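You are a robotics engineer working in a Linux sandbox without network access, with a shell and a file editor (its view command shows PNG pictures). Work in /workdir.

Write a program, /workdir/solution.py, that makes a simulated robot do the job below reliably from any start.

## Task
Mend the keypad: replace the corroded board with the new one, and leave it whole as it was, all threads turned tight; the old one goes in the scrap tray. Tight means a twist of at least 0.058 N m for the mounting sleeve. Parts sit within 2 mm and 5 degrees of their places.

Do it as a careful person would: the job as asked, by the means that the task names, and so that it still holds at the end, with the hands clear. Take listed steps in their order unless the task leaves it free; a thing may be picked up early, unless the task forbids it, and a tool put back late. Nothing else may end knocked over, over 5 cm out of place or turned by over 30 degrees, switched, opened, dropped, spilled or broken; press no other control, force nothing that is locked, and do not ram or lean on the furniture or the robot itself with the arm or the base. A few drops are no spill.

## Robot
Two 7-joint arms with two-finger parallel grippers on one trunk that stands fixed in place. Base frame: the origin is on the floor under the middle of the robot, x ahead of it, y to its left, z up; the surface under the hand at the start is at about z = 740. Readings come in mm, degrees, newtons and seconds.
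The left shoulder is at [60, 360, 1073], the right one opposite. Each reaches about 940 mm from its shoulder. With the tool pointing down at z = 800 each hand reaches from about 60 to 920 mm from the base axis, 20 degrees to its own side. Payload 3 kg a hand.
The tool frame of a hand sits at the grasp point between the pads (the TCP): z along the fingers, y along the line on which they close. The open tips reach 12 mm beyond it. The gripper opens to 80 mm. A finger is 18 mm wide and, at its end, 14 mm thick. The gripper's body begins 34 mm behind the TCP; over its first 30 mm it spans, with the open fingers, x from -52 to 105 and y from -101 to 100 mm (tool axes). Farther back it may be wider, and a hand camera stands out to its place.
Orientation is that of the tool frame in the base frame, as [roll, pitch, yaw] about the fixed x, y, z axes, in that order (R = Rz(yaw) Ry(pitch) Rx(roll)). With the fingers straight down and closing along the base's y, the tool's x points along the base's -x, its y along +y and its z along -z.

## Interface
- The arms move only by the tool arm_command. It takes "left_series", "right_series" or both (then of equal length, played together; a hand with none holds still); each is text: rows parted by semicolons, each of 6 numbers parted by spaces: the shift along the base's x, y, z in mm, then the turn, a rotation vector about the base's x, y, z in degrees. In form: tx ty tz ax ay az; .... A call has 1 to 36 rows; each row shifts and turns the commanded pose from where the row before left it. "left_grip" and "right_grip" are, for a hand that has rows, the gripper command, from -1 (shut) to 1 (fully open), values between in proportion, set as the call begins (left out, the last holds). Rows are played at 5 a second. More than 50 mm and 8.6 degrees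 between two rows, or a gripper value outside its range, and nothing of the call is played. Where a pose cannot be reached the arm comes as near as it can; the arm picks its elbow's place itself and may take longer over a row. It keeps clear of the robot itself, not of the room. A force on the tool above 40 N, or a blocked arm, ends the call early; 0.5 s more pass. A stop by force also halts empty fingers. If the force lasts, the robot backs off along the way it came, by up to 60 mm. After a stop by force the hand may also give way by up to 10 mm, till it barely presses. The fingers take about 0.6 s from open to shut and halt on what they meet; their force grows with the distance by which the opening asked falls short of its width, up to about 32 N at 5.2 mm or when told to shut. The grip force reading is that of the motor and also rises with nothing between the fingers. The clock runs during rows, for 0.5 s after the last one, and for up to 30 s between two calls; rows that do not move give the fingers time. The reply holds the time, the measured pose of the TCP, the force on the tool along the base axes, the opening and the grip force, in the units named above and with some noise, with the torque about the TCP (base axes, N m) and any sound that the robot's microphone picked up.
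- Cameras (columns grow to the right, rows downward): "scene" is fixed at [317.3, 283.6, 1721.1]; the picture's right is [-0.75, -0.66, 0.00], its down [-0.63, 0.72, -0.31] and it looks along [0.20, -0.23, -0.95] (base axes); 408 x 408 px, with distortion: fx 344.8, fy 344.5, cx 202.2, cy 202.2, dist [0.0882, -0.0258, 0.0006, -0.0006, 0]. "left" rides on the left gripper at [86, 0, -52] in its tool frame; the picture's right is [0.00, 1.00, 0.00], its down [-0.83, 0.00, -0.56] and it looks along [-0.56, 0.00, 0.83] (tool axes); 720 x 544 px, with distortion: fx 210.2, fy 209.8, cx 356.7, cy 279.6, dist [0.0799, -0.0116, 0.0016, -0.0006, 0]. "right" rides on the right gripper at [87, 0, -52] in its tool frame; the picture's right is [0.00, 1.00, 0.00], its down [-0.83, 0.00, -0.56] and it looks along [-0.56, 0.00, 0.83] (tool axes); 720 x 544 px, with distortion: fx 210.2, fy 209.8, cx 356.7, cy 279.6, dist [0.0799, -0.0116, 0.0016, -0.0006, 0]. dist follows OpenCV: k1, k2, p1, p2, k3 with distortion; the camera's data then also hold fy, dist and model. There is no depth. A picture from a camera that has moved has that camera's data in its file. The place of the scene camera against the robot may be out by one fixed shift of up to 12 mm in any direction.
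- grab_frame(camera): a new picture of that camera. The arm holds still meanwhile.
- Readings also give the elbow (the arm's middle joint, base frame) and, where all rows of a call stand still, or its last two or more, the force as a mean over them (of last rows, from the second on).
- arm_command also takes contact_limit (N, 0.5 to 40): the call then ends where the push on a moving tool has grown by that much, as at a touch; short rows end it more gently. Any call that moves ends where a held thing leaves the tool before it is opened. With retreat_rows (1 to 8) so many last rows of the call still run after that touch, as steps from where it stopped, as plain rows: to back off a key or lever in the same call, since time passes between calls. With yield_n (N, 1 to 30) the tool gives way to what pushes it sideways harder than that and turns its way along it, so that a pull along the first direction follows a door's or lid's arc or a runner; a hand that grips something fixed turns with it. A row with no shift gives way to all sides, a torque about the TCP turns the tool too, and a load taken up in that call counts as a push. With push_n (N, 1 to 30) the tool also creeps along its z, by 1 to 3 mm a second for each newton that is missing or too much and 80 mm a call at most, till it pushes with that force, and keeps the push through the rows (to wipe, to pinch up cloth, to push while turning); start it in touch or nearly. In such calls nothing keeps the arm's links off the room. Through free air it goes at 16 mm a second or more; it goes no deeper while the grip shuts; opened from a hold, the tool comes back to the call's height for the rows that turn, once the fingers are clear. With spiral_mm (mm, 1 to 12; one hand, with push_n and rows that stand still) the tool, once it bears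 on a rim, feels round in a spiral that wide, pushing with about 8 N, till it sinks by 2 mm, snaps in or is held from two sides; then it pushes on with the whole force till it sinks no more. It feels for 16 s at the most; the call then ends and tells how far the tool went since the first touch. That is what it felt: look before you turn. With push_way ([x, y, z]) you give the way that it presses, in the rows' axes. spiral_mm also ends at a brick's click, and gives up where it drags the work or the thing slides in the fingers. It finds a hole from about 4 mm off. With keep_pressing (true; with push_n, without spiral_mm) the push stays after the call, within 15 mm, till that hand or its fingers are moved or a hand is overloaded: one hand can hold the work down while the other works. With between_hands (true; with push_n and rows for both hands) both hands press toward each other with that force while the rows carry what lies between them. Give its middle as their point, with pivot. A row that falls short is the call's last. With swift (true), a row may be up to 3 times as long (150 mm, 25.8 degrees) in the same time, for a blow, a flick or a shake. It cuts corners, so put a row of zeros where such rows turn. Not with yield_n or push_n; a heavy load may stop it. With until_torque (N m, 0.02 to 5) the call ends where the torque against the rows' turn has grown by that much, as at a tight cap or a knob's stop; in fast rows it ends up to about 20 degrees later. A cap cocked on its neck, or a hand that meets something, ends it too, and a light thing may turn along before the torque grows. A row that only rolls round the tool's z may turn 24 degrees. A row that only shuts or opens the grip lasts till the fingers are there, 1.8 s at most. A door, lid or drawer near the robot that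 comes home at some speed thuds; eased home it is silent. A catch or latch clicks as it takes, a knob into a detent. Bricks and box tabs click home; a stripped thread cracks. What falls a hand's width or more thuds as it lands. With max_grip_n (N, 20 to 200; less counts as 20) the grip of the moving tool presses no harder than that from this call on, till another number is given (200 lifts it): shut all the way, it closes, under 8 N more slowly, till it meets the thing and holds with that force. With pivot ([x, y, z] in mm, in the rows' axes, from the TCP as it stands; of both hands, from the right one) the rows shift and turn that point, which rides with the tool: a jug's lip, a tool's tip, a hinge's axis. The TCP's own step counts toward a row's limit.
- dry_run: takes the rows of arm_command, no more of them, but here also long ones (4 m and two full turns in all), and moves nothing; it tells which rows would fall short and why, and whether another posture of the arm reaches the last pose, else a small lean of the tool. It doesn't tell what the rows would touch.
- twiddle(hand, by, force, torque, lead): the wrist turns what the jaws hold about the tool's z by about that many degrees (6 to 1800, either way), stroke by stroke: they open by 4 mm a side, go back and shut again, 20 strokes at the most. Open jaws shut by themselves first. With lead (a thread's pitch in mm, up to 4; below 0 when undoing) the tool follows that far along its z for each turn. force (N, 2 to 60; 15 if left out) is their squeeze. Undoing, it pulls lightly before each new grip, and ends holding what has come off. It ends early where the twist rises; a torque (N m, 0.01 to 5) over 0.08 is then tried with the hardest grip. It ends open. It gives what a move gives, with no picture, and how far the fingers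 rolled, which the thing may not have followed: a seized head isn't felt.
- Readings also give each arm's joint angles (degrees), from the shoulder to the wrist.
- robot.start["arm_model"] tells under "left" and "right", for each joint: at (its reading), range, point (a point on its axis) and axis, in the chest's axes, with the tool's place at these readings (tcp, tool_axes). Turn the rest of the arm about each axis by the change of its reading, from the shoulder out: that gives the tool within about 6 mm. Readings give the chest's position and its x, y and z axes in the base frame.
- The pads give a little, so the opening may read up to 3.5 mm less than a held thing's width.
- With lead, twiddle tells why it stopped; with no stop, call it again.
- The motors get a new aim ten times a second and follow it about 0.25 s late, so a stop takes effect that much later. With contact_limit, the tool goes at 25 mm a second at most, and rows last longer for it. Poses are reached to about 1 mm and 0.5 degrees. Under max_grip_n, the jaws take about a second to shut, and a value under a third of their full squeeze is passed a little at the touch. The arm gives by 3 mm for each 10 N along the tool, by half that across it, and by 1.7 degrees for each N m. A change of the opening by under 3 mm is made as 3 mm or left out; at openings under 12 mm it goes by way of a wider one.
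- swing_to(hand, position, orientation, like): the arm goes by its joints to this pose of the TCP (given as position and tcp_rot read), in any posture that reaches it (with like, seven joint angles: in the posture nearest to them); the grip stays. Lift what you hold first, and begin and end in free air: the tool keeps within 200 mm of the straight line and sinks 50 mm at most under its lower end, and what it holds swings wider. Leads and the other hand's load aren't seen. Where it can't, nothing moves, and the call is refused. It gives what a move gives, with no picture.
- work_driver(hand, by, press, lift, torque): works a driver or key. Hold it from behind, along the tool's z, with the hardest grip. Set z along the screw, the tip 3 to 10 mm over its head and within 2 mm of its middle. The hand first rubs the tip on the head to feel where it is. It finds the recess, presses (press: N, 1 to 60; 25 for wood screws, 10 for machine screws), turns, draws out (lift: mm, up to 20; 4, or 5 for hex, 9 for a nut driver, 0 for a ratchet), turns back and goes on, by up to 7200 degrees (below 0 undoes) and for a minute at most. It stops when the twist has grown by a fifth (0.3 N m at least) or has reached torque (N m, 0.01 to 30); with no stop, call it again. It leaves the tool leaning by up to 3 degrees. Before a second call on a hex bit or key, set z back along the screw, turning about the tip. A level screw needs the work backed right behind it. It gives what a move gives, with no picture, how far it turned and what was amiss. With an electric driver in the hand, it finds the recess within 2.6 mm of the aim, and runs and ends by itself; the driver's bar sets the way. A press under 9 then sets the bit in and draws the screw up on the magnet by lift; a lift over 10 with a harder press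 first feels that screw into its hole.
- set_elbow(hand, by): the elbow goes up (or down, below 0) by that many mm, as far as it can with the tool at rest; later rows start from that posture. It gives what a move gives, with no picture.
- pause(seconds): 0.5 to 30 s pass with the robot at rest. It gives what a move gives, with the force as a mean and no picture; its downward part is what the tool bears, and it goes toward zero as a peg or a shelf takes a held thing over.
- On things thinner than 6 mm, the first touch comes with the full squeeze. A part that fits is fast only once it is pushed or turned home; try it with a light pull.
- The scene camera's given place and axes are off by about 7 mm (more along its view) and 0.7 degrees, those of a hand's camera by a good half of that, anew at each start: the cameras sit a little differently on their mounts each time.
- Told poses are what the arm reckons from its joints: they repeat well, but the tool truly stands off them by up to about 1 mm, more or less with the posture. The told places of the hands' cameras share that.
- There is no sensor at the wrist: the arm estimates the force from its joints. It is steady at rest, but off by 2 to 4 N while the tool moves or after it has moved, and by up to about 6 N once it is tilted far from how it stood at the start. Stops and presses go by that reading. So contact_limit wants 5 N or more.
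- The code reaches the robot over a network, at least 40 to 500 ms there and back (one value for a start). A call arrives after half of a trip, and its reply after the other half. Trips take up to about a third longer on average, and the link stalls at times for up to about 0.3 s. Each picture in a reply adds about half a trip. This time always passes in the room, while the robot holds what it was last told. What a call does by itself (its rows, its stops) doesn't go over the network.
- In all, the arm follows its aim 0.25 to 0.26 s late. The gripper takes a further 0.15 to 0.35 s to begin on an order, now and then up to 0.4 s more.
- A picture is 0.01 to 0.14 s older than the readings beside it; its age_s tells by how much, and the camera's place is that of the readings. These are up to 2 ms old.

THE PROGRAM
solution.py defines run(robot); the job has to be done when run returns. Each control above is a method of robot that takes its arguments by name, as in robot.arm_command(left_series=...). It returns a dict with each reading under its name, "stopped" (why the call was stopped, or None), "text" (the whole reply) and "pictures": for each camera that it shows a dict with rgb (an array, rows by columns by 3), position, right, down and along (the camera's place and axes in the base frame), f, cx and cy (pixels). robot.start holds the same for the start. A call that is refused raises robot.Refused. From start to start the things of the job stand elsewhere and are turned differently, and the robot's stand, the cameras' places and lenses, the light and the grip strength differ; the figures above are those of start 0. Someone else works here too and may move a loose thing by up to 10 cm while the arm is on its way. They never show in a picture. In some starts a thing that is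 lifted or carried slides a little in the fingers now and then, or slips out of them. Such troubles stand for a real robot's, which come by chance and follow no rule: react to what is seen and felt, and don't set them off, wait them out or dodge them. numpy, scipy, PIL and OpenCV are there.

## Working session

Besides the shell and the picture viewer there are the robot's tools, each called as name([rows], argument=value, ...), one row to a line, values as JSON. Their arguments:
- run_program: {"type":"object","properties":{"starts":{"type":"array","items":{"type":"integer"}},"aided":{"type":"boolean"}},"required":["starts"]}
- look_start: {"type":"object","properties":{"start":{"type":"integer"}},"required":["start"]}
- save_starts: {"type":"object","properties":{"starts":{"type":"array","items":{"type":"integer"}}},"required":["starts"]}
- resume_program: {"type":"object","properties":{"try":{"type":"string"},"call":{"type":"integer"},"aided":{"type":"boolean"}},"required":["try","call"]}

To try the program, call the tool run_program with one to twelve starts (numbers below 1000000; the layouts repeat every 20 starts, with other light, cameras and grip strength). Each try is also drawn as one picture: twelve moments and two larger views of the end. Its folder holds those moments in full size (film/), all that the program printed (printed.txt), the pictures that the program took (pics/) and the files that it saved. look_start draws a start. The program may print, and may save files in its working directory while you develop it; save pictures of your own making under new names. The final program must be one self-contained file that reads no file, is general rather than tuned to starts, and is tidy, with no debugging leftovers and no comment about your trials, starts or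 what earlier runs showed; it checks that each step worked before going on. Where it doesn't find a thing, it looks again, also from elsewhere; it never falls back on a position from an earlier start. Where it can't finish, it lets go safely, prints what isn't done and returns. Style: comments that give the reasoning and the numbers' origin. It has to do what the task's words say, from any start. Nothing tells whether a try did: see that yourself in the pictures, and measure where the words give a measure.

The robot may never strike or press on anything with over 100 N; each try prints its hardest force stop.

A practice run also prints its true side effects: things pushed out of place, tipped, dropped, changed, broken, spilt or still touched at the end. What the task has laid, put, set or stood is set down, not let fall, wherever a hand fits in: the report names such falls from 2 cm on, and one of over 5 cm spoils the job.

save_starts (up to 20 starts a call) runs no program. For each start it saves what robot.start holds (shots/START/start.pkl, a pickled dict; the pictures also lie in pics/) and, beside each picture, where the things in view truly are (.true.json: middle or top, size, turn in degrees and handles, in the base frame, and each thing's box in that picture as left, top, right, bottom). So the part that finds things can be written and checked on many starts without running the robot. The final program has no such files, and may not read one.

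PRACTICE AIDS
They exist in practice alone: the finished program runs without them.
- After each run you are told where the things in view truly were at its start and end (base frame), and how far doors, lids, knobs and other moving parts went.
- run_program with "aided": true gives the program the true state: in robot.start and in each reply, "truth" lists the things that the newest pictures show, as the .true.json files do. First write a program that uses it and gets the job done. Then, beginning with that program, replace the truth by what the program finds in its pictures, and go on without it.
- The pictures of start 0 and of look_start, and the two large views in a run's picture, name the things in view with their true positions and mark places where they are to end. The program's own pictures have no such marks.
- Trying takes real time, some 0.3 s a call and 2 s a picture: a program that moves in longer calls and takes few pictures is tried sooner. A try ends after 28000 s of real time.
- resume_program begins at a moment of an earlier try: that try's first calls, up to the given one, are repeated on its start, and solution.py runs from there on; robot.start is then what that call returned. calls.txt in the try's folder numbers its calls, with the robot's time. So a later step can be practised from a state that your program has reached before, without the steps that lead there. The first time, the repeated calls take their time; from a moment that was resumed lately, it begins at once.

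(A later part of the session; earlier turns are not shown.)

```bash
cd /workdir && cat src/40_hand.py; cat src/30_parts.py
```

```text
# ---------------------------------------------------------------- the hands

class Trouble(Exception):
    """A step cannot be completed."""


class Mishap(Trouble):
    """One attempt went wrong; the step can be begun afresh."""


class Lost(Mishap):
    """The part has to be sought first."""


UPRIGHT = np.diag([-1.0, 1, -1, 1])


class Hand:
    """One arm. Its pose is that of the point between the pads, with z up along
    the fingers and y on their line of closing; at yaw 0 the camera is on the
    robot's side."""

    def __init__(self, robot, side):
        self.robot, self.side = robot, side
        self.sign = 1 if side == "left" else -1
        self.offset = np.eye(4)     # where the pads truly are, from where they are told to be
        self.sounds = ""            # what the microphone has picked up during its moves
        self.read(robot.start)
        self.aim = self.pose        # where the arm was last told to be
        self.load = None            # the width of what it carries
        self.told_mount = inv(self.pose) @ camera_pose(robot.start["pictures"][side])
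        self.mount = self.told_mount

    def read(self, reply):
        self.told = pose(reply[self.side + "_position"])
        axes = Rotation.from_euler("xyz", reply[self.side + "_tcp_rot"], degrees=True).as_matrix()
        self.told[:3, :3] = axes @ UPRIGHT[:3, :3]
        self.opening = reply[self.side + "_gripper_width"]
        self.wound = self.sign * (reply[self.side + "_joint angles"][6] + 45)
        self.squeeze, self.force = reply[self.side + "_grasp_force"], np.array(reply[self.side + "_wrist_force"])
        self.sounds += "".join(line for line in reply["text"].splitlines() if line.startswith("heard"))
        self.reply = reply

    @property
    def pose(self):
        return self.told @ self.offset

    @property
    def place(self):
        return self.pose[:3, 3]

    def look(self):
        picture = self.robot.grab_frame(camera=self.side)["pictures"][self.side]
        return View(picture, camera_pose(picture) @ inv(self.told_mount) @ self.offset, self.mount, self.opening)

    def winding(self, T):
        """How far the wrist is from the middle of its range with the hand at T.
        The last joint goes 164 degrees either way from there, and the elbow can
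        add to that, so near an end the joint's reading tells which end it is."""
        heading = np.degrees(np.arctan2(T[1, 3] - 360 * self.sign, T[0, 3] - 60))
        beyond = self.wound - np.clip(self.wound, -130, 130)
        return wrap(yaw_of(T) - heading + 45 * self.sign - beyond) + beyond

    def reaches(self, T):
        """The limits are those of the elbow, folded and nearly straight, and of the last joint."""
        x, y, _ = apply(T, (0, 0, 250))     # the wrist
        return 285 < np.hypot(x - 60, y - 360 * self.sign) < 800 and abs(self.winding(T)) < 152

    def play(self, poses, opening=None, free=False, **options):
        """Goes through the poses, one to a row. Tells whether it was stopped."""
        told = [T @ inv(self.offset) for T in [self.aim] + poses]
        rows = [np.r_[B[:3, 3] - A[:3, 3], turn_between(A, B)] for A, B in zip(told, told[1:])]
        if opening is not None:
            options[self.side + "_grip"] = float(np.clip(opening / 40 - 1, -1, 1))
        for first in range(0, len(rows), 36):
            options[self.side + "_series"] = "; ".join(
                " ".join(f"{value:.3f}" for value in row) for row in rows[first:first + 36])
            self.read(self.robot.arm_command(**options))
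            if self.reply["stopped"]:
                break
        stopped = bool(self.reply["stopped"]) or free and np.linalg.norm(self.place - poses[-1][:3, 3]) > 8
        self.aim = self.pose if stopped or "push_n" in options else poses[-1]
        # The robot's own aim creeps away from this one, at each opening of the jaws
        # for instance. What exceeds the arm's 0.4 mm of scatter is taken over, but
        # not while the hand may be held back by something.
        if free:
            off, turn = self.place - self.aim[:3, 3], turn_between(self.aim, self.pose)
            self.aim = self.aim.copy()
            self.aim[:3, 3] += off - np.clip(off, -0.4, 0.4)
            self.aim[:3, :3] = pose(turn=turn - np.clip(turn, -0.3, 0.3))[:3, :3] @ self.aim[:3, :3]
        # Jaws that were told to shut close up when their load is gone.
        if self.load and self.opening < self.load - 4:
            self.load = None
            raise Lost("it slipped out of the fingers")
        return stopped

    def path(self, A, B, pace, turn=8.0):
        """Poses along a straight line. The hand tips evenly, and rolls about its own
        axis the way that the wrist allows."""
        start, end = (np.r_[T[:3, 3], lean_of(T), yaw_of(pose(turn=-lean_of(T)) @ T)] for T in (A, B))
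        change = end - start
        change[6] += 360 * round((self.winding(B) - self.winding(A) - change[6]) / 360)
        count = int(max(1, np.ceil(np.linalg.norm(change[:3]) / pace),
                        np.ceil((abs(change[6]) + np.linalg.norm(change[3:6])) / turn)))
        return [moved(step[:6]) @ pose(yaw=step[6]) for step in np.linspace(start, start + change, count + 1)[1:]]

    def move(self, *stops, pace=35.0, opening=None, free=True, **options):
        """Goes by straight lines through the stops, pace mm to a row."""
        poses = [self.aim]
        for T in stops:
            poses += self.path(poses[-1], T, pace)
        return self.play(poses[1:], opening, free, **options)

    def swing(self, T, like):
        """Goes to T by the joints, into the posture nearest to the given one."""
        told = T @ inv(self.offset) @ UPRIGHT
        angles = Rotation.from_matrix(told[:3, :3]).as_euler("xyz", degrees=True)
        self.read(self.robot.swing_to(hand=self.side, position=told[:3, 3].tolist(),
                                      orientation=angles.tolist(), like=like))
        self.aim = self.pose

    def feel(self, shift, limit=6.0):
        """Goes on by this shift until something pushes back. The force reading
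        wanders by up to 4 N, hence the limit."""
        start, way = self.aim, unit(shift)
        touched = self.move(pose(shift) @ start, pace=3.0, free=False, contact_limit=limit)
        if touched:     # the robot then keeps its aim on the line, level with the hand
            self.aim = pose(way * ((self.place - start[:3, 3]) @ way)) @ start
        return touched

    def settle(self, T):
        """Friction leaves the arm up to a millimetre off its aim. Steer that out,
        down to the 0.3 mm or so by which it stirs at any order."""
        self.move(T)
        for _ in range(3):
            off, turn = T[:3, 3] - self.place, turn_between(self.pose, T)
            if np.linalg.norm(off[:2]) < 0.45 and abs(turn[2]) < 0.25:
                break
            self.move(pose(0.7 * off) @ self.aim @ pose(yaw=0.7 * turn[2]))

    def shut(self, force=200):
        self.play([self.aim], 0, max_grip_n=force)

    def open(self, opening):
        self.load = None
        self.play([self.aim], opening)

    def twiddle(self, by, **options):
        """Turns a sleeve, following its thread. Tells how far, and why it stopped."""
        self.read(self.robot.twiddle(hand=self.side, by=by, lead=PITCH if by > 0 else -PITCH, **options))
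        self.aim = self.pose
        return abs(self.reply["fingers rolled"]), self.reply["stopped"] or ""

    def find_pads(self):
        """A first correction of the camera's place, which may be 10 mm off: the
        pads must show where they are known to be."""
        view = self.look()
        steps = np.arange(-12, 12.1, 1.5)
        _, T = best_shift([view], view.fingers, view.hand, lattice(steps, steps, steps), 2.5)
        T, share = fit([view], view.fingers, T, (0.1, 0.1, 0.1, 20, 20, 20))
        if share > 0.6:
            self.mount = inv(T) @ view.camera
        return share > 0.6

    def calibrate(self, views, shape, T):
        """From views of one level thing, taken from one place with the hand
        turned differently: the camera's place and axes, and how far the pads
        stand off the axis that the hand turns about."""
        def terms(x):
            listed = []
            for view in views:
                seen_as = view.camera @ inv(moved(x[:6])) @ inv(view.camera)
                listed += [(view, shape, seen_as @ T @ pose(x[6:9], x[9])),
                           (view, view.fingers, seen_as @ view.hand @ pose((x[10], x[11], 0)))]
            return listed

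        x = adjust(terms, [0.1] * 3 + [0.5] * 3 + [0.1] * 4 + [0.5] * 2, (8, 6, 4, 3, 2, 2, 1.5))
        matches = [Match(*term, 2) for term in terms(x)]
        if sum(m.hits() for m in matches) < 0.6 * sum(m.count for m in matches):
            return None
        change = pose((x[10], x[11], 0))
        self.offset, self.aim = self.offset @ change, self.aim @ change
        self.mount = inv(change) @ self.mount @ moved(x[:6])
        return T @ pose(x[6:9], x[9])


def search(views, part, levels, yaws=None, screens=(), radius=np.inf):
    """The poses of the part that the views suggest at about these levels, within
    the radius of the hand, each with its share of edges found, best first."""
    # A sleeve is only some 14 pixels wide, so everything is done more finely.
    grain, gap, reaches = (1.2, 1.2, (3, 3, 2, 2)) if part.small else (2.0, 3.0, WIDE)
    steps = grain * np.arange(-6, 7)
    shifts = lattice(steps, steps, [0])
    # A flat part may lean on something by more than a fit takes up.
    leans = [(x, 0, 0) for x in (8, -8, 22, -22)] + [(0, y, 0) for y in (20, -20, 40, -40)]
    starts = []
    for (tint, area, mark), level in product(part.cues, levels):
        for spot in Plan(views[0], level + mark[2]).spots(tint, area):
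            if apart(pose(spot), views[0].hand) > radius:
                continue

            def guess(yaw, lean=(0, 0, 0)):
                T = pose(spot, yaw) @ pose(turn=lean) @ inv(pose(mark))
                return *best_shift(views, part.shape, T, shifts, gap, screens), yaw

            guesses, tried = [guess(yaw) for yaw in (np.arange(0, part.period, 5) if yaws is None else yaws)], []
            for score, T, yaw in sorted(guesses, key=lambda item: -item[0]):
                if len(tried) < min(4, part.period / 60) and all(abs(wrap(yaw - t, part.period)) > 12 for t in tried):
                    tried.append(yaw)
                    starts.append(T)
                    if part.give == LOOSE and part.period == 360:
                        better, T, _ = max((guess(yaw, lean) for lean in leans), key=lambda item: item[0])
                        starts += [T] if better > score else []
    return sorted((fit(views, part.shape, T, part.give, reaches, screens) for T in starts), key=lambda item: -item[1])


# ---------------------------------------------------------------- the parts
# Sizes are measured in pictures of the parts. A part's origin is the middle of
# its underside; x runs across the panel, away from the robot, and y along it.
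# The panel's own origin is on the bench under its middle.

BENCH = 740.0               # given with the task; refined when the panel is found
STUDS = {"left": 112.0, "right": -132.0}
STUD_TOP, PIN_TOP = 44.0, 24.0
BOARD_SEAT, RETAINER_SEAT = pose((0, -70, 15)), pose((0, -70, 17))
PLATE_SEAT = pose((0, 0, 28))
SLEEVE_SEAT = 29.5          # screwed home
SLEEVE_SEATS = {side: pose((0, y, SLEEVE_SEAT)) for side, y in STUDS.items()}
PITCH, THREAD = 1.0, 3.3    # a sleeve rises 1 mm a turn and is free after 3.3 mm
TRAY_FLOOR = 3.0
BENCH_EDGE = -245.0         # the bench's front edge, from the panel's middle


class Part:
    """A thing, and where it was last seen.
    cues: patches of colour that give it away. Each has a tint (hue, its spread,
      and the ranges of saturation and brightness), a range of size in mm2, and
      the place of its middle on the thing.
    half: half its length and width. period: the turn after which it looks the same.
    grasps: poses of the hand on it, each with the width held there.
    give: how freely it may lie."""

    def __init__(self, name, shape, cues, half, grasps=(), period=360, give=LOOSE):
        self.name, self.shape, self.cues, self.half = name, shape, cues, half
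        self.grasps, self.period, self.give = grasps, period, give
        self.small = max(half) < 20
        self.pose = None    # None while it is not known
        self.spot = None    # a free place where it can be laid aside
        self.failed = []    # the hands that have not got hold of it, each with its pose

    def outline(self, T):
        x, y = self.half
        return apply(T, np.c_[rect(-x, x, -y, y), np.zeros(4)])


def plate_shape(z=0.0):
    shape = Shape().outline(rounded(36, 150, 12.8), z + 1.5, EITHER, 3).solid(rounded(36, 150, 12.8), z, z + 1.5)
    shape.outline(rect(-14.1, 14.1, -92.1, -27.9), z + 1.5, LIGHT, 3)                   # label
    shape.outline(ring(0, 15, 8.2), z + 15.2, DARK).outline(ring(0, 15, 15.1, 24), z + 15.5, EITHER, 3)
    return shape.solid(ring(0, 15, 15), z, z + 15.2)                                    # boss


CLOSED = plate_shape(PLATE_SEAT[2, 3])


def shut_panel():
    """Found by the yellow label on its fixture."""
    shape = plate_shape(PLATE_SEAT[2, 3])
    for y in STUDS.values():
        shape.outline(ring(0, y, 3.4, 12), SLEEVE_SEAT + 29.6, DARK)                    # a sleeve's bore
        shape.solid(ring(0, y, 7.9), SLEEVE_SEAT, SLEEVE_SEAT + 29.4)
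    return Part("panel", shape, [((50, 12, (0.55, 1), (60, 400)), (250, 1400), (-51, 0, 8))], (59, 180), give=LEVEL)


def housing_shape():
    """What stays in the open housing: brass hub, white box and the studs' collars."""
    shape = Shape().outline(ring(0, 15, 20.1, 32), 24.8, YELLOW, 2)
    shape.outline(rect(-4.15, 4.15, 10.85, 19.15), 24.8, DARK, 1)                       # the hub's square hole
    shape.outline(rect(-14, 14, 42, 78), 24.5, LIGHT, 2)
    for y in STUDS.values():
        shape.outline(ring(0, y, 6.95, 24), 27.8, LIGHT).solid(ring(0, y, 2.8, 8), 28, STUD_TOP)
    return shape


def fixture_shape():
    """What a hand must keep out of: the fixture, the housing in it, hub, box and studs."""
    shape = Shape().solid(rect(-59, 59, -180, 180), 0, 8).walls(45, 159, 7, 19).walls(36, 150, 3, 28)
    shape.solid(ring(0, 15, 20), 0, 25).solid(rect(-14, 14, 42, 78), 0, 25)
    for y in STUDS.values():
        shape.solid(ring(0, y, 7, 8), 0, 28).solid(ring(0, y, 3.5, 8), 0, STUD_TOP)
    return shape


def ground(x, y, margin):
    """The height at (x, y) of the shut panel, its fixture or the bench, with outlines grown by the margin."""
    tops = [z for half_x, half_y, z in ((36, 150, SLEEVE_SEAT), (59, 180, 8))
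            if abs(x) < half_x + margin and abs(y) < half_y + margin]
    return max(tops, default=0)


FIXTURE = fixture_shape()
BRASS = (44, 14, (0.4, 1), (20, 400))


def sleeve_shape():
    """A hexagon 14 mm across flats and 30 mm tall, chamfered at both ends."""
    shape = Shape().rim(ring(0, 0, 7.9, 6), 0.8, 29.4, EITHER, 1.0).solid(ring(0, 0, 7.9, 6), 0.8, 29.4)
    return shape.outline(ring(0, 0, 3.4, 12), 29.6, DARK).outline(ring(0, 0, 3.4, 12)[::-1], 0.6, DARK)


def sleeve(side):
    """Held by its upper half."""
    return Part(side + " sleeve", sleeve_shape(), [(BRASS, (80, 1500), (0, 0, 15))], (8, 8),
                [(pose((0, 0, 20.5), yaw), 14) for yaw in range(-120, 240, 60)], 60)


def toppled_sleeve():
    """A sleeve that lies on a flat, along x. It is held by its corners, near the end
    that faces the camera, by a hand that leans back as far as the camera allows. The
    hand may keep a little to one side, since closing brings the sleeve to its middle."""
    lying = pose((0, 0, 7), turn=(0, -90, 0)) @ pose((0, 0, -15), 30)
    return Part("toppled sleeve", Turned(sleeve_shape(), lying), [(BRASS, (80, 1500), (0, 0, 8))], (15, 8),
                [(pose(yaw=yaw) @ pose((-7, y, 13.5), turn=(0, -10, 0)), 15) for yaw in (0, 180) for y in (0, 2, -2)],
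                180, NO_ROLL)


# The fingers reach 12 mm past the hand's point. The grasps below keep them just
# off the surface round the handle.

def plate():
    """Held by its round boss. Found by its white label, or in glare by the boss's bore."""
    cues = [((0, 180, (0, 0.2), (165, 999)), (500, 2600), (0, -60, 1.5)),
            ((0, 180, (0, 1), (0, 35)), (100, 400), (0, 15, 15))]
    return Part("back plate", plate_shape(), cues, (36, 150),
                [(pose((0, 15, 14.4), yaw), 30) for yaw in range(-135, 181, 45)])


def retainer():
    """Held by the ends of its tab: a finger does not fit between tab and can.
    The pads sit 3 mm off the tab's middle to miss the pin beside it."""
    window = np.array([(-18, -31), (-1, -31), (-1, -43), (22, -43), (22, 22), (-18, 22)], float)
    shape = Shape().outline(rounded(27, 46, 3), 2.5, ORANGE, 2).outline(window, 2.5, -ORANGE, 2)
    shape.outline(rect(-12.8, 8.8, 23.1, 31.7), 10.4, EITHER, 2).solid(rect(-12.8, 8.8, 23.1, 31.7), 0, 10.4)
    return Part("retainer", shape, [((21, 9, (0.55, 1), (70, 400)), (1200, 6500), (0, 0, 2.5))], (27, 46),
                [(pose((-2, 24, 15), yaw), 22) for yaw in (90, -90)])


def board(name, colour, tint):
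    """Held by its shielding can. The holes would also fit the wrong way round:
    only the white connector tells its ends apart."""
    shape = Shape().rim(rect(-26, 26, -45, 45), 0, 1.6, colour, 2)
    shape.outline(rect(-9, 9, -11, 11), 12, EITHER).solid(rect(-9, 9, -11, 11), 0, 12)
    shape.outline(rect(0, 20, -42, -35), 3, LIGHT, 1.0)
    for side in (1, -1):
        shape.outline(ring(14 * side, 37 * side, 2.7, 8), 1.6, -colour)
    return Part(name, shape, [(tint, (1200, 6500), (0, 0, 2))], (26, 45),
                [(pose((0, 0, 14.3), yaw), 18 if yaw % 180 else 22) for yaw in (0, 90, -90, 180)])


def tray():
    shape = Shape().rim(rect(-55, 55, -75, 75), 0, 28, RED, 3).walls(55, 75, 3, 28)
    return Part("scrap tray", shape, [((0, 11, (0.55, 1), (35, 400)), (7000, 40000), (0, 0, 14))], (55, 75),
                period=180, give=LEVEL)
```

```bash
cd /workdir && cat src/20_vision.py; cat dv.py; cat t30.py
```

```text
# ---------------------------------------------------------------- seeing
# Things are placed by laying their known edges onto the edges of a picture.

# What tells an edge's inner side from its outer one, as weights of R, G, B.
LIGHT = np.array([1, 1, 1]) / 3
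DARK = -LIGHT
GREEN = np.array([-0.7, 1.0, -0.3])
ORANGE = np.array([0.6, -0.1, -0.5])
YELLOW = np.array([0.4, 0.3, -0.7])
RED = np.array([0.8, -0.5, -0.3])
EITHER = np.zeros(3)    # any change of colour will do


def stroke(a, b, colour, step):
    """Points along an edge, each with the edge's direction and its colour."""
    a, b = np.asarray(a, float), np.asarray(b, float)
    count = max(1, int(np.linalg.norm(b - a) / step))
    at = (np.arange(count) + 0.5) / count
    return np.c_[a + np.outer(at, b - a), np.tile(np.r_[unit(b - a), colour], (count, 1))]


class Shape:
    """Edges to look for, and convex solids that may hide them."""

    def __init__(self):
        self.fixed = np.zeros((0, 9))
        self.solids, self.rims = [], []

    def line(self, a, b, colour, step=1.5):
        """An edge with the given colour on its left, going from a to b."""
        self.fixed = np.vstack([self.fixed, stroke(a, b, colour, step)])
        return self

    def outline(self, corners, z, colour, step=1.5):
        for a, b in zip(corners, np.roll(corners, -1, axis=0)):
            self.line((*a, z), (*b, z), colour, step)
        return self

    def solid(self, corners, z0, z1):
        """A prism, kept as the planes that bound it."""
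        side = np.roll(corners, -1, axis=0) - corners
        out = unit(np.c_[side[:, 1], -side[:, 0], np.zeros(len(side))])
        normals = np.vstack([out, (0, 0, 1), (0, 0, -1)])
        offsets = np.r_[(out[:, :2] * corners).sum(axis=1), z1, -z0]
        self.solids.append((normals, offsets))
        return self

    def walls(self, half_x, half_y, thickness, top):
        for side in (1, -1):
            self.solid(rect(*sorted((side * half_x, side * (half_x - thickness))), -half_y, half_y), 0, top)
            self.solid(rect(-half_x, half_x, *sorted((side * half_y, side * (half_y - thickness)))), 0, top)
        return self

    def rim(self, corners, z0, z1, colour, step=1.5):
        """The sides of a prism, which show by their silhouette; clockwise for a hole."""
        self.rims.append((corners, z0, z1, colour, step))
        return self

    def edges(self, eye):
        """Points, directions and colours of the edges as seen from eye."""
        found = [self.fixed]
        for corners, z0, z1, colour, step in self.rims:
            ends = np.roll(corners, -1, axis=0)
            side, sight = ends - corners, eye[:2] - corners
            fronts = side[:, 1] * sight[:, 0] > side[:, 0] * sight[:, 1]
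            # The silhouette runs wherever a face that is seen meets one that is not.
            for a, b, front, then in zip(corners, ends, fronts, np.roll(fronts, -1)):
                for start, end, seen in (((*a, z0), (*b, z0), eye[2] < z0), ((*b, z1), (*a, z1), eye[2] > z1),
                                         ((*b, z0), (*b, z1), then)):
                    if front != seen and np.linalg.norm(np.subtract(end, start)) > step:
                        found.append(stroke(*((start, end) if front else (end, start)), colour, step))
        found = np.vstack(found)
        return found[:, :3], found[:, 3:6], found[:, 6:]

    def clearance(self, points):
        """How far the points keep outside the solids; below 0 if one is inside."""
        return min((points @ normals.T - offsets).max(axis=1).min() for normals, offsets in self.solids)

    def hides(self, points, eye, grow=-0.15):
        """Which points lie behind a solid. Solids are shrunk a little by
        default, lest they hide their own edges."""
        hidden = np.zeros(len(points), bool)
        for normals, offsets in self.solids:
            room = offsets + grow - points @ normals.T
            rate = (eye - points) @ normals.T
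            at = room / np.where(np.abs(rate) < 1e-9, 1e-9, rate)
            enter = np.where(rate < -1e-9, at, 0).max(axis=1)
            leave = np.where(rate >= -1e-9, at, 1).min(axis=1)
            hidden |= enter < leave
        return hidden


class Turned:
    """A shape that lies in another attitude, T."""

    def __init__(self, shape, T):
        self.shape, self.T = shape, T

    def edges(self, eye):
        points, along, colour = self.shape.edges(apply(inv(self.T), eye))
        return apply(self.T, points), along @ self.T[:3, :3].T, colour

    def hides(self, points, eye, *grow):
        return self.shape.hides(apply(inv(self.T), points), apply(inv(self.T), eye), *grow)


def gripper(opening):
    """The pads' edges and the hand's bulk, in the hand's frame (see Hand).
    All sizes are measured in the hand cameras' pictures."""
    shape = Shape()
    for side in (1, -1):
        for ends in (((-9.1, 7.5, -9.15), (-9.1, 0.5, -9.15)), ((-9.1, 9.26, 5.2), (-9.1, 9.26, -8.8)),
                     ((6.7, 8.2, 5.65), (-7.3, 8.2, 5.65)), ((8.5, 1, 5.55), (8.5, 7.5, 5.55))):
            a, b = (np.add(p, (0, opening / 2, 0)) * (1, side, 1) for p in ends[::side])
            shape.line(a, b, DARK, 1.0)
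        for inner, outer, half, z0, z1 in ((-0.5, 14, 8.8, -9, 5.5), (7, 20, 8.4, 5.5, 14), (11, 27, 10, 14, 40)):
            across = sorted((side * (opening / 2 + inner), side * (opening / 2 + outer)))
            shape.solid(rect(-half, half, *across), z0, z1)
    return shape.solid(rect(-28, 28, -105, 105), 36, 100)


def camera_pose(picture):
    T = pose(picture["position"])
    axes = np.c_[picture["right"], picture["down"], picture["along"]]
    T[:3, :3] = Rotation.from_matrix(axes).as_matrix()
    return T


class View:
    """One picture from a hand's camera, with that hand's pose and opening."""

    def __init__(self, picture, hand, mount, opening):
        self.hand, self.camera, self.fingers = hand, hand @ mount, gripper(opening)
        self.K = np.array([[picture["f"], 0, picture["cx"]],
                           [0, picture.get("fy", picture["f"]), picture["cy"]], [0, 0, 1]])
        self.dist = np.array(picture.get("dist", np.zeros(5)), float)
        # Most of what is seen is the grey bench: making that a neutral 128
        # takes out exposure and colour cast.
        rgb = np.asarray(picture["rgb"], np.float32)
        few = rgb[:int(0.65 * len(rgb)):4, ::4].reshape(-1, 3)
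        grey = few[(np.ptp(few, axis=1) < 0.3 * few.max(axis=1)) & (few.max(axis=1) > 50)]
        gain = 128 / np.median(grey, axis=0) if len(grey) > 200 else np.ones(3)
        self.image = cv2.GaussianBlur(rgb * gain.astype(np.float32), (0, 0), 0.6)

    @property
    def eye(self):
        return self.camera[:3, 3]

    def project(self, points):
        """Pixels of points in the base frame; NaN outside the field of view."""
        q = apply(inv(self.camera), points)
        z = np.where(q[..., 2] > 1, q[..., 2], np.nan)
        x, y = q[..., 0] / z, q[..., 1] / z
        k1, k2, p1, p2, k3 = self.dist
        r = x * x + y * y
        r = np.where(r < 3.5, r, np.nan)    # farther out the lens model folds back
        g = 1 + r * (k1 + r * (k2 + r * k3))
        return np.stack([self.K[0, 0] * (x * g + 2 * p1 * x * y + p2 * (r + 2 * x * x)) + self.K[0, 2],
                         self.K[1, 1] * (y * g + p1 * (r + 2 * y * y) + 2 * p2 * x * y) + self.K[1, 2]], -1)

    def sample(self, pixels):
        at = np.nan_to_num(pixels, nan=-10).astype(np.float32)
        return cv2.remap(self.image, at[..., 0], at[..., 1], cv2.INTER_LINEAR,
                         borderMode=cv2.BORDER_REPLICATE)

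    def inside(self, pixels, margin=4):
        rows, columns = self.image.shape[:2]
        u, v = pixels[..., 0], pixels[..., 1]
        return (u > margin) & (v > margin) & (u < columns - margin) & (v < rows - margin)

    def screened(self, points, screens=()):
        """Which points the fingers hide, or other shapes at their poses."""
        hidden = np.zeros(len(points), bool)
        for shape, T in ((self.fingers, self.hand), *screens):
            hidden |= shape.hides(apply(inv(T), points), apply(inv(T), self.eye), 0.7)
        return hidden

    def edges(self, shape, T, screens=()):
        """The shape's edges that this view can show with the shape at T."""
        eye = apply(inv(T), self.eye)
        points, along, colour = shape.edges(eye)
        keep = self.inside(self.project(apply(T, points)))
        if shape is not self.fingers:
            keep &= ~shape.hides(points, eye) & ~self.screened(apply(T, points), screens)
        return points[keep], along[keep], colour[keep]


def step_height(fall, colour):
    """How much of a fall of colour across an edge is of the kind expected."""
    return np.where(colour.any(axis=-1), (fall * colour).sum(axis=-1), 0.4 * np.linalg.norm(fall, axis=-1))


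class Match:
    """A shape's visible edge points and how far the picture's edges lie off them."""

    def __init__(self, view, shape, T, reach, screens=()):
        self.points, along, colour = view.edges(shape, T, screens)
        self.pixel, self.count = view.project(apply(T, self.points)), len(self.points)
        self.normal, self.off, self.weight = np.zeros((0, 2)), np.zeros(0), np.zeros(0)
        if not self.count:
            return
        tangent = np.nan_to_num(unit(view.project(apply(T, self.points + 0.1 * along)) - self.pixel))
        self.normal = np.c_[-tangent[:, 1], tangent[:, 0]]
        # Colour profiles across the edge, in half pixels, three side by side.
        steps = np.arange(-reach - 1, reach + 1.01, 0.5)
        across = self.pixel[:, None] + steps[:, None] * self.normal[:, None]
        profile = sum(view.sample(across + side * tangent[:, None]) for side in (-1, 0, 1)) / 3
        fall, steps = profile[:, :-2] - profile[:, 2:], steps[1:-1]
        strength = step_height(fall, colour[:, None])
        # The clearest step wins, with a leaning to the nearest.
        middle = strength[:, 1:-1]
        peak = (middle >= strength[:, :-2]) & (middle > strength[:, 2:])
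        worth = np.where(peak, np.sqrt(np.maximum(middle, 0)) * np.exp(-(steps[1:-1] / reach) ** 2), 0)
        k, n = worth.argmax(axis=1) + 1, np.arange(self.count)
        # Grain makes steps of up to about 2 grey levels.
        self.weight = np.clip((strength[n, k] - 2) / 5, 0, 1) * (worth.max(axis=1) > 0)
        # Colour is blurred more than brightness, so the whole change places the edge.
        change = np.linalg.norm(fall, axis=-1)
        near = np.clip(k[:, None] + np.arange(-2, 3), 1, len(steps) - 2)
        k = near[n, change[n[:, None], near].argmax(axis=1)]
        a, b, c = change[n, k - 1], change[n, k], change[n, k + 1]
        self.off = steps[k] + 0.25 * np.clip((c - a) / np.maximum(2 * b - a - c, 1e-6), -1, 1)

    def hits(self, within=0.9):
        return float((np.minimum(1, 2 * self.weight) * (np.abs(self.off) < within)).sum())


def adjust(terms, stiffness, reaches, screens=()):
    """Least squares over a few numbers x. terms(x) lists (view, shape, pose),
    and stiffness (pixels for each unit) ties x to zero. Edges are sought anew
    at each reach (pixels), and those far off the rest are dropped."""
    x = np.zeros(len(stiffness))
    prior = np.diag(np.square(stiffness))
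    for reach in reaches:
        matches = [Match(view, shape, T, reach, screens) for view, shape, T in terms(x)]

        def shifts(x):
            return np.nan_to_num(np.concatenate([
                ((view.project(apply(T, m.points)) - m.pixel) * m.normal).sum(axis=1)
                for (view, _, T), m in zip(terms(x), matches)]))

        off = np.concatenate([m.off for m in matches])
        weight = np.concatenate([m.weight for m in matches])
        J = np.stack([shifts(x + d) / 0.01 for d in 0.01 * np.eye(len(x))], axis=1)
        step = np.zeros(len(x))
        for width in (1.0, 0.7, 0.5, 0.4):
            w = weight / (1 + ((off - J @ step) / (0.6 * width * reach)) ** 2) ** 2
            step = np.linalg.solve(J.T @ (w[:, None] * J) + prior, J.T @ (w * off) - prior @ x)
        x = x + step
    return x


# How freely a pose may give in a fit: along and about the thing's x, y and z.
LEVEL = (0.1, 0.1, 3, 20, 20, 0.1)
LOOSE = (0.1, 0.1, 0.3, 0.1, 0.1, 0.1)
NO_ROLL = (0.1, 0.1, 0.3, 20, 0.1, 0.1)
WIDE, NEAR = (10, 8, 6, 4, 3, 2, 2), (5, 4, 3, 2, 2)


def fit(views, shape, T, stiffness=LEVEL, reaches=NEAR, screens=()):
    """The pose near T that suits the views, and the share of edges found there."""
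    T = T @ moved(adjust(lambda x: [(view, shape, T @ moved(x)) for view in views], stiffness, reaches, screens))
    matches = [Match(view, shape, T, 2, screens) for view in views]
    return T, sum(m.hits() for m in matches) / max(25, sum(m.count for m in matches))


def best_shift(views, shape, T, shifts, gap=3.0, screens=()):
    """A coarse search: of the given shifts of T, the one at which the colours
    on the two sides of the edges, gap pixels out, differ most as they should."""
    score = np.zeros(len(shifts))
    for view in views:
        points, along, colour = view.edges(shape, T, screens)
        if len(points) < 10:
            continue
        some = slice(None, None, 1 + len(points) // 120)
        placed = apply(T, points[some])
        tangent = unit(view.project(apply(T, points[some] + 0.1 * along[some])) - view.project(placed))
        normal = gap * np.c_[-tangent[:, 1], tangent[:, 0]]
        pixels = view.project(placed + shifts[:, None])
        height = step_height(view.sample(pixels - normal) - view.sample(pixels + normal), colour[some])
        score += np.clip(height, -10, 20).mean(axis=1)
    return score.max(), pose(shifts[score.argmax()]) @ T


def lattice(*axes):
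    """Every point that takes one value from each axis, as an array of rows."""
    return np.stack(np.meshgrid(*axes, indexing="ij"), -1).reshape(-1, len(axes)).astype(float)


class Plan:
    """A view redrawn from straight above, true for things at the height z."""
    CELL = 2.0
    XS, YS = np.arange(150, 960, CELL), np.arange(-640, 760, CELL)

    def __init__(self, view, z):
        self.view = view
        self.points = lattice(self.XS, self.YS, [z]).reshape(len(self.XS), len(self.YS), 3)
        pixels = view.project(self.points)
        self.seen = view.inside(pixels)
        hsv = cv2.cvtColor(np.maximum(view.sample(pixels), 1), cv2.COLOR_RGB2HSV)
        self.hue, self.saturation, self.value = hsv.transpose(2, 0, 1)

    def tinted(self, tint):
        hue, spread, saturation, value = tint
        return (self.seen & (np.abs(wrap(self.hue - hue)) <= spread)
                & (self.saturation >= saturation[0]) & (self.saturation <= saturation[1])
                & (self.value >= value[0]) & (self.value <= value[1]))

    def spots(self, tint, area):
        """The middles of patches of this tint whose area (mm2) is in the range."""
        mask = cv2.morphologyEx(self.tinted(tint).astype(np.uint8), cv2.MORPH_CLOSE, np.ones((3, 3)))
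        count, labels, stats, _ = cv2.connectedComponentsWithStats(mask)
        middles = []
        for k in range(1, count):
            if area[0] <= stats[k, cv2.CC_STAT_AREA] * self.CELL ** 2 <= area[1]:
                patch = self.points[labels == k]
                middles.append(np.r_[cv2.minAreaRect(patch[:, :2].astype(np.float32))[0], patch[0, 2]])
        return middles

    def room(self, taken):
        """A test whether a rectangle (pose, half sizes) shows bare bench all over
        and misses the outlines in taken."""
        bare = self.seen & (self.saturation < 0.25) & (self.value > 70) & (self.value < 195)
        bare = cv2.morphologyEx(bare.astype(np.uint8), cv2.MORPH_CLOSE, np.ones((2, 2)))
        for corners in taken:
            cv2.fillConvexPoly(bare, self.cells(corners)[:, ::-1], 0)

        def free(T, half):
            spread = lattice(*(np.linspace(-h, h, int(h / 2) + 1) for h in half), [0])
            rows, columns = self.cells(apply(T, spread)).T
            return bool(bare[rows, columns].all())
        return free

    def cells(self, points):
        at = np.round((points[:, :2] - (self.XS[0], self.YS[0])) / self.CELL)
        return np.clip(at, 0, (len(self.XS) - 1, len(self.YS) - 1)).astype(np.int32)
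import glob, json, pickle, os, time, sys
_src=''.join(open(f).read() for f in sorted(glob.glob('/workdir/src/*.py')))
exec(compile(_src,'solution_src','exec'))
from PIL import Image
from geo import load, save
np.set_printoptions(precision=2,suppress=True,linewidth=160)
class FakeRobot:
    def __init__(s,start): s.start=start; s.next=None
    def grab_frame(s,camera): return dict(pictures={camera:s.next})
def view_of(hand,pic,w):
    hand.robot.next=pic; hand.opening=w; return hand.look()
def draw(view,items,z=4,pad=15,box=None,reach=2):
    ms=[Match(view,it[0],it[1],reach,*it[2:]) for it in items]
    if box is None:
        P=np.vstack([m.pixel for m in ms]) if sum(m.count for m in ms) else np.array([[0,0],[700,500]])
        box=(max(0,int(P[:,0].min())-pad),max(0,int(P[:,1].min())-pad),min(720,int(P[:,0].max())+pad),min(544,int(P[:,1].max())+pad))
    l,t,r,b=box
    im=cv2.resize(np.clip(view.image[t:b,l:r],0,255).astype(np.uint8),None,fx=z,fy=z,interpolation=cv2.INTER_CUBIC)
    for m in ms:
        for p,o,w in zip(m.pixel,m.off,m.weight):
            q=((p-(l,t)+0.5)*z-0.5)
            cv2.circle(im,(int(round(q[0])),int(round(q[1]))),1,(0,255,255) if abs(o)<0.9 and w>0.3 else (255,0,255),-1)
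    return im
def ortho(view,T,x0,x1,y0,y1,z,s=6,grid=10,gain=1):
    xs=np.arange(x1,x0,-1/s); ys=np.arange(y1,y0,-1/s)
    X,Y=np.meshgrid(xs,ys,indexing='ij'); P=apply(T,np.stack([X,Y,np.full(X.shape,z)],-1))
    im=view.sample(view.project(P)); im=np.clip(255*(np.maximum(im,0)/255)**(1/gain),0,255).astype(np.uint8)
    for x in np.arange(np.ceil(x0/grid)*grid,x1,grid):
        r=int(round((x1-x)*s)); cv2.putText(im,'%d'%x,(2,r+4),0,0.4,(255,255,0),1)
        for y in np.arange(np.ceil(y0/grid)*grid,y1,grid): cv2.circle(im,(int(round((y1-y)*s)),r),1,(0,255,255),-1)
    for y in np.arange(np.ceil(y0/grid)*grid,y1,grid):
        k=int(round((y1-y)*s)); cv2.putText(im,'%d'%y,(k-10,12),0,0.4,(255,255,0),1)
    return im
def show(T): return '%s yaw %.2f tilt %s'%(T[:3,3],yaw_of(T),np.degrees(T[:2,2]).round(1))
def views_of(run):
    V=pickle.load(open(f'/workdir/runs/{run}/views.pkl','rb'))
    J={f[:-5]:np.array(json.load(open(f))['position']) for f in sorted(glob.glob(f'/workdir/runs/{run}/pics/*.json')) if not f.endswith('true.json') and 'scene' not in f}
    used=set()
    for e in V:
        c=[f for f,p in J.items() if np.abs(p-e['at']).max()<0.06 and f not in used and e['side'] in f.split('/')[-1]]
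        e['file']=c[0] if c else None; used.add(e['file'])
    return V
def mk(e):
    v=View(load(e['file']),e['hand'],e['mount'],e['w']); v.info=e; return v
from dv import *
run=sys.argv[1]; V=views_of(run); ims=[]
for k in map(int,sys.argv[2:]):
    ims.append(np.clip(mk(V[k]).image,0,255).astype(np.uint8))
ims+=[0*ims[0]]*(len(ims)%2)
Image.fromarray(np.vstack([np.hstack(ims[i:i+2]) for i in range(0,len(ims),2)])).save('tmp_a.png')
```

```bash
cd /workdir && for s in 98 11 101; do echo "=========== $s"; grep -n -B8 -A14 "FORCED early" runs/050_start$s/log.txt | cut -c1-260; done
```

```text
=========== 98
99-   ## recognise left sleeve exp [545.32 111.27 770.12] y0.04 t[-0.  0.] got [545.8  113.3  770.07] y1.75 t[0. 0.] q0.88 T([545.0, 112.0, 784.0], 0.0, 0) [0.87 0.88 0.87 0.87 0.87 0.87 0.63 0.6  0.58 0.65 0.55 0.58]
100-78 t235 move<settle<grip<fetch l r1  [545.2, 112.2, 804.1] y1.5 w 19.8 g 0.0 F [1.0, -1.5, 0.6] J [20, 6, 33] 
101-79 t236 move<settle<grip<fetch l r1  [545.2, 112.7, 803.9] y2.0 w 19.8 g 0.0 F [1.0, -1.5, 0.1] J [20, 6, 33] 
102-80 t238 move<feel<grip<fetch l r5 {'contact_limit': 7} [545.5, 112.8, 790.5] y2.0 w 19.8 g 0.1 F [0.0, -2.4, 1.5] J [20, 6, 34] 
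103-81 t239 shut<grip<fetch<park l r1 {'max_grip_n': 200, 'left_grip': -1.0} [545.6, 112.8, 790.5] y2.0 w 14.0 g 27.9 F [0.6, -2.3, 1.9] J [20, 6, 34] 
104-82 t277 twiddle<fake<unscrew<_unscrew l twiddle {'hand': 'left', 'by': -430, 'lead': -1.0, 'force': 60} [544.9, 112.9, 791.7] y72.1 w 23.0 g 0.1 F [0.7, -1.0, 1.8] J [46, -17, 86] ['fingers rolled: -430.0', 'strokes: 4']
105-83 t279 shut<fake<unscrew<_unscrew l r1 {'max_grip_n': 200, 'left_grip': -1.0} [544.9, 112.9, 791.7] y72.1 w 14.0 g 27.8 F [0.7, -1.0, 1.8] J [46, -17, 86] 
106-84 t280 move<fake<unscrew<_unscrew l r1  [544.8, 112.8, 792.7] y72.0 w 14.0 g 28.2 F [3.1, -4.4, -6.9] J [46, -17, 86] 
107:   ## FORCED early pull
108-85 t281 shut<unscrew<_unscrew<fetch l r1 {'max_grip_n': 200, 'left_grip': -1.0} [544.8, 112.7, 793.0] y72.0 w 14.0 g 27.8 F [2.7, -4.0, -6.2] J [46, -17, 86] 
109-86 t282 move<unscrew<_unscrew<fetch l r1  [544.7, 112.5, 794.5] y72.0 w 14.0 g 27.7 F [3.3, -4.9, -7.3] J [46, -17, 86] 
110-87 look 22 unscrew<_unscrew<fetch<park l
111-   ## unscrew shares [0.63 0.86 0.74]
112-88 t284 move<feel<fetch<park l r6 {'contact_limit': 15} [544.7, 112.8, 816.3] y72.1 w 14.0 g 27.9 F [-0.1, -2.2, -6.6] J [47, -19, 87] 
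113-89 t285 move<fetch<park<go l r1  [544.8, 112.8, 816.3] y72.1 w 14.0 g 27.9 F [-0.1, -2.1, -6.6] J [47, -18, 87] 
114-90 look 23 check_hold<_check_hold<fetch<park l
115-   ## hold left sleeve was [  0.    0.  -20.5] y-0.00 t[0. 0.] now [  1.55  -0.11 -20.86] y0.01 t[-0.5 -0.1] true-est [-1.7 -0.5 -0.4] yaw -0 tilt 6
116-91 t288 move<carry<set_down<park l r20  [533.9, 115.1, 820.2] y63.0 w 14.0 g 28.4 F [1.9, -2.7, -4.7] J [46, -17, 79] ['stopped in row 5 (left hand): passed its limit at 46 N (the readings are from after the stop); the commanded p']
117-92 t292 move<carry<put_aside<attempt l r19  [356.4, 158.5, 788.1] y0.0 w 14.0 g 27.8 F [-2.5, 1.0, -1.0] J [39, -3, 29] 
118-93 t294 move<feel<put_aside<attempt l r14 {'contact_limit': 6.0} [356.9, 158.3, 788.0] y0.0 w 14.0 g 27.8 F [0.2, -2.2, -2.7] J [40, -4, 30] ["stopped in row 2 (left hand): changed by as much as was asked; the commanded pose now lies on the row's line, "]
119-94 t295 open<let_go<put_aside<attempt l r1 {'left_grip': -0.47} [357.3, 158.4, 787.2] y0.0 w 21.0 g 0.0 F [-0.4, -1.5, 0.5] J [39, -3, 29] 
120-95 t296 move<let_go<put_aside<attempt l r2  [357.2, 158.2, 815.3] y0.0 w 21.0 g 0.0 F [0.3, -0.2, -0.8] J [41, -6, 32] 
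121-96 t297 move<travel<seek<attempt l r1  [356.7, 158.3, 828.5] y0.0 w 21.0 g 0.0 F [0.4, -0.9, -1.2] J [41, -6, 33] 
=========== 11
93-   ## recognise left sleeve exp [596.27 261.19 770.32] y-0.18 t[-0.  0.] got [594.24 262.14 770.3 ] y-4.14 t[-0. -0.] q0.91 T([595.0, 262.0, 784.0], 0.0, 0) [0.89 0.88 0.87 0.87 0.91 0.91 0.59 0.59 0.59 0.55 0.57 0.6 ]
94-72 t200 move<settle<grip<fetch l r1  [594.2, 261.3, 803.2] y-4.3 w 19.6 g 0.0 F [0.2, 0.0, 1.9] J [6, 4, 9] 
95-73 t200 move<settle<grip<fetch l r1  [594.0, 261.8, 803.5] y-3.9 w 19.6 g 0.0 F [0.4, 0.8, 1.5] J [6, 4, 9] 
96-74 t202 move<feel<grip<fetch l r5 {'contact_limit': 7} [594.3, 261.7, 791.3] y-3.9 w 19.6 g 0.0 F [0.6, 0.7, 2.0] J [6, 4, 9] 
97-75 t203 shut<grip<fetch<park l r1 {'max_grip_n': 200, 'left_grip': -1.0} [594.1, 262.0, 791.2] y-3.8 w 14.0 g 44.2 F [1.2, 2.2, 2.1] J [6, 4, 9] 
98-76 t241 twiddle<fake<unscrew<_unscrew l twiddle {'hand': 'left', 'by': -479, 'lead': -1.0, 'force': 60} [594.7, 262.7, 792.2] y115.4 w 23.9 g 0.0 F [0.2, 0.7, 1.2] J [33, -20, 109] ['fingers rolled: -479.0', 'strokes: 4']
99-77 t242 shut<fake<unscrew<_unscrew l r1 {'max_grip_n': 200, 'left_grip': -1.0} [594.7, 262.7, 792.2] y115.4 w 13.9 g 44.5 F [0.1, 0.7, 1.1] J [33, -20, 109] 
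100-78 t243 move<fake<unscrew<_unscrew l r1  [594.6, 262.4, 794.1] y115.5 w 13.9 g 44.2 F [2.4, -1.6, -6.9] J [34, -21, 110] 
101:   ## FORCED early pull
102-79 t244 shut<unscrew<_unscrew<fetch l r1 {'max_grip_n': 200, 'left_grip': -1.0} [594.6, 262.4, 794.4] y115.5 w 13.9 g 43.9 F [1.3, -1.6, -6.5] J [34, -21, 110] 
103-80 t244 move<unscrew<_unscrew<fetch l r1  [594.6, 262.3, 796.3] y115.4 w 13.9 g 44.8 F [0.1, -1.8, -6.9] J [34, -22, 110] 
104-81 look 22 unscrew<_unscrew<fetch<park l
105-   ## unscrew shares [0.55 0.93 0.73]
106-82 t246 move<feel<fetch<park l r6 {'contact_limit': 15} [595.2, 262.9, 816.6] y115.4 w 13.9 g 43.7 F [0.4, 0.4, -7.9] J [35, -23, 111] 
107-83 t247 move<fetch<park<go l r1  [595.3, 263.1, 817.0] y115.4 w 13.9 g 43.5 F [0.4, 0.8, -7.2] J [35, -23, 111] 
108-84 look 23 check_hold<_check_hold<fetch<park l
109-   ## hold left sleeve was [  0.    0.  -20.5] y-0.00 t[0. 0.] now [  1.63  -0.28 -21.2 ] y0.05 t[-2.2  0.4] true-est [-0.5 -0.3 -0.8] yaw -0 tilt 6
110-85 t252 move<carry<set_down<park l r19  [408.7, 310.1, 786.7] y0.2 w 13.9 g 44.0 F [-3.9, 4.9, 16.8] J [10, 0, 1] 
111-86 t254 move<carry<put_aside<attempt l r5  [407.6, 309.6, 786.8] y0.2 w 13.9 g 43.4 F [-3.5, 3.3, 19.4] J [14, -4, 5] 
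112-87 t255 move<feel<put_aside<attempt l r13 {'contact_limit': 6.0} [407.4, 310.0, 787.0] y0.2 w 13.9 g 44.0 F [-0.8, 1.7, -1.9] J [13, -3, 4] ["stopped in row 2 (left hand): changed by as much as was asked; the commanded pose now lies on the row's line, "]
113-88 t256 open<let_go<put_aside<attempt l r1 {'left_grip': -0.48} [407.9, 309.8, 787.0] y0.2 w 20.9 g 0.0 F [-0.4, 0.5, 1.5] J [14, -4, 5] 
114-89 t257 move<let_go<put_aside<attempt l r2  [408.3, 309.6, 814.3] y0.1 w 20.9 g 0.1 F [-0.3, 0.7, 1.3] J [15, -6, 7] 
115-90 t258 move<travel<seek<attempt l r1  [408.2, 309.5, 828.5] y0.2 w 20.9 g 0.0 F [0.3, 0.4, 1.6] J [15, -6, 8] 
=========== 101
98-77 t213 move<settle<grip<fetch l r1  [595.1, 161.4, 801.9] y-0.3 w 20.2 g 0.0 F [0.9, 0.5, -0.7] J [12, 8, 25] 
99-78 t214 move<settle<grip<fetch l r1  [594.8, 161.5, 802.8] y-0.3 w 20.2 g 0.0 F [1.0, 0.5, -1.4] J [12, 8, 25] 
100-79 t215 move<settle<grip<fetch l r1  [595.1, 160.2, 803.2] y-0.3 w 20.2 g 0.0 F [1.2, 0.9, -0.8] J [12, 8, 25] 
101-80 t217 move<feel<grip<fetch l r5 {'contact_limit': 7} [595.4, 160.0, 789.8] y-0.3 w 20.2 g 0.0 F [-0.7, 0.6, 0.2] J [13, 7, 26] 
102-81 t218 shut<grip<fetch<park l r1 {'max_grip_n': 200, 'left_grip': -1.0} [595.5, 161.1, 789.8] y-0.2 w 13.9 g 42.2 F [-0.4, 2.8, 0.2] J [13, 7, 26] 
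103-82 t242 twiddle<fake<unscrew<_unscrew l twiddle {'hand': 'left', 'by': -219, 'lead': -1.0, 'force': 60} [594.6, 161.1, 790.3] y37.9 w 22.9 g 0.1 F [0.3, 1.3, -0.8] J [32, -10, 50] ['fingers rolled: -219.0', 'strokes: 3']
104-83 t243 shut<fake<unscrew<_unscrew l r1 {'max_grip_n': 200, 'left_grip': -1.0} [594.6, 161.1, 790.3] y37.9 w 13.9 g 41.8 F [0.0, 1.5, -0.2] J [32, -10, 50] 
105-84 t244 move<fake<unscrew<_unscrew l r1  [594.0, 161.0, 792.0] y37.9 w 13.9 g 41.7 F [0.3, -0.7, -7.0] J [32, -11, 50] 
106:   ## FORCED early pull
107-85 t245 shut<unscrew<_unscrew<fetch l r1 {'max_grip_n': 200, 'left_grip': -1.0} [594.4, 161.0, 792.4] y37.9 w 13.9 g 42.0 F [-0.5, -1.1, -7.8] J [32, -11, 50] 
108-86 t246 move<unscrew<_unscrew<fetch l r1  [594.3, 160.5, 794.4] y37.9 w 13.9 g 42.1 F [0.9, -1.1, -8.5] J [32, -11, 51] 
109-87 look 21 unscrew<_unscrew<fetch<park l
110-88 t247 move<put_back<unscrew<_unscrew l r3  [594.4, 161.2, 790.1] y38.0 w 13.9 g 41.8 F [0.2, 1.7, -2.4] J [31, -10, 49] 
111-89 t249 open<let_go<put_back<unscrew l r1 {'left_grip': -0.48} [594.7, 161.1, 790.5] y38.0 w 20.9 g 0.1 F [1.0, 1.2, -0.2] J [31, -10, 49] 
112-90 t250 move<let_go<put_back<unscrew l r2  [594.4, 161.4, 818.9] y38.0 w 20.9 g 0.0 F [0.4, 1.8, 0.0] J [32, -11, 50] 
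113-   ## unscrew shares [0.35 0.84 0.81]
114-91 t252 move<let_go<put_aside<attempt l r2  [594.3, 161.3, 847.1] y38.0 w 20.9 g 0.0 F [0.0, 1.3, 0.2] J [33, -12, 51] 
115-===== take off the left sleeve 91
116-   ## reserve [-187.  160.   -0.] y0.00 t[-0.  0.]
117-92 t254 move<travel<approach<fetch l r5 {'left_grip': -0.5} [595.6, 161.1, 827.4] y-0.3 w 20.9 g 0.1 F [0.3, 1.2, -0.5] J [26, -5, 17] 
118-93 t255 move<travel<approach<fetch l r2 {'contact_limit': 12} [595.0, 161.0, 817.8] y-0.2 w 20.9 g 0.0 F [0.4, 1.3, 0.2] J [25, -5, 17] 
119-94 look 22 approach<fetch<park<go l
120-   ## recognise left sleeve exp [596.36 160.76 769.33] y-0.33 t[0. 0.] got [597.27 161.68 769.42] y-23.47 t[ 0. -0.] q0.92 T([595.0, 163.0, 785.0], 218.0, 0) [0.79 0.79 0.82 0.81 0.92 0.92 0.77 0.77 0.77 0.77 0.85 0.85]
```

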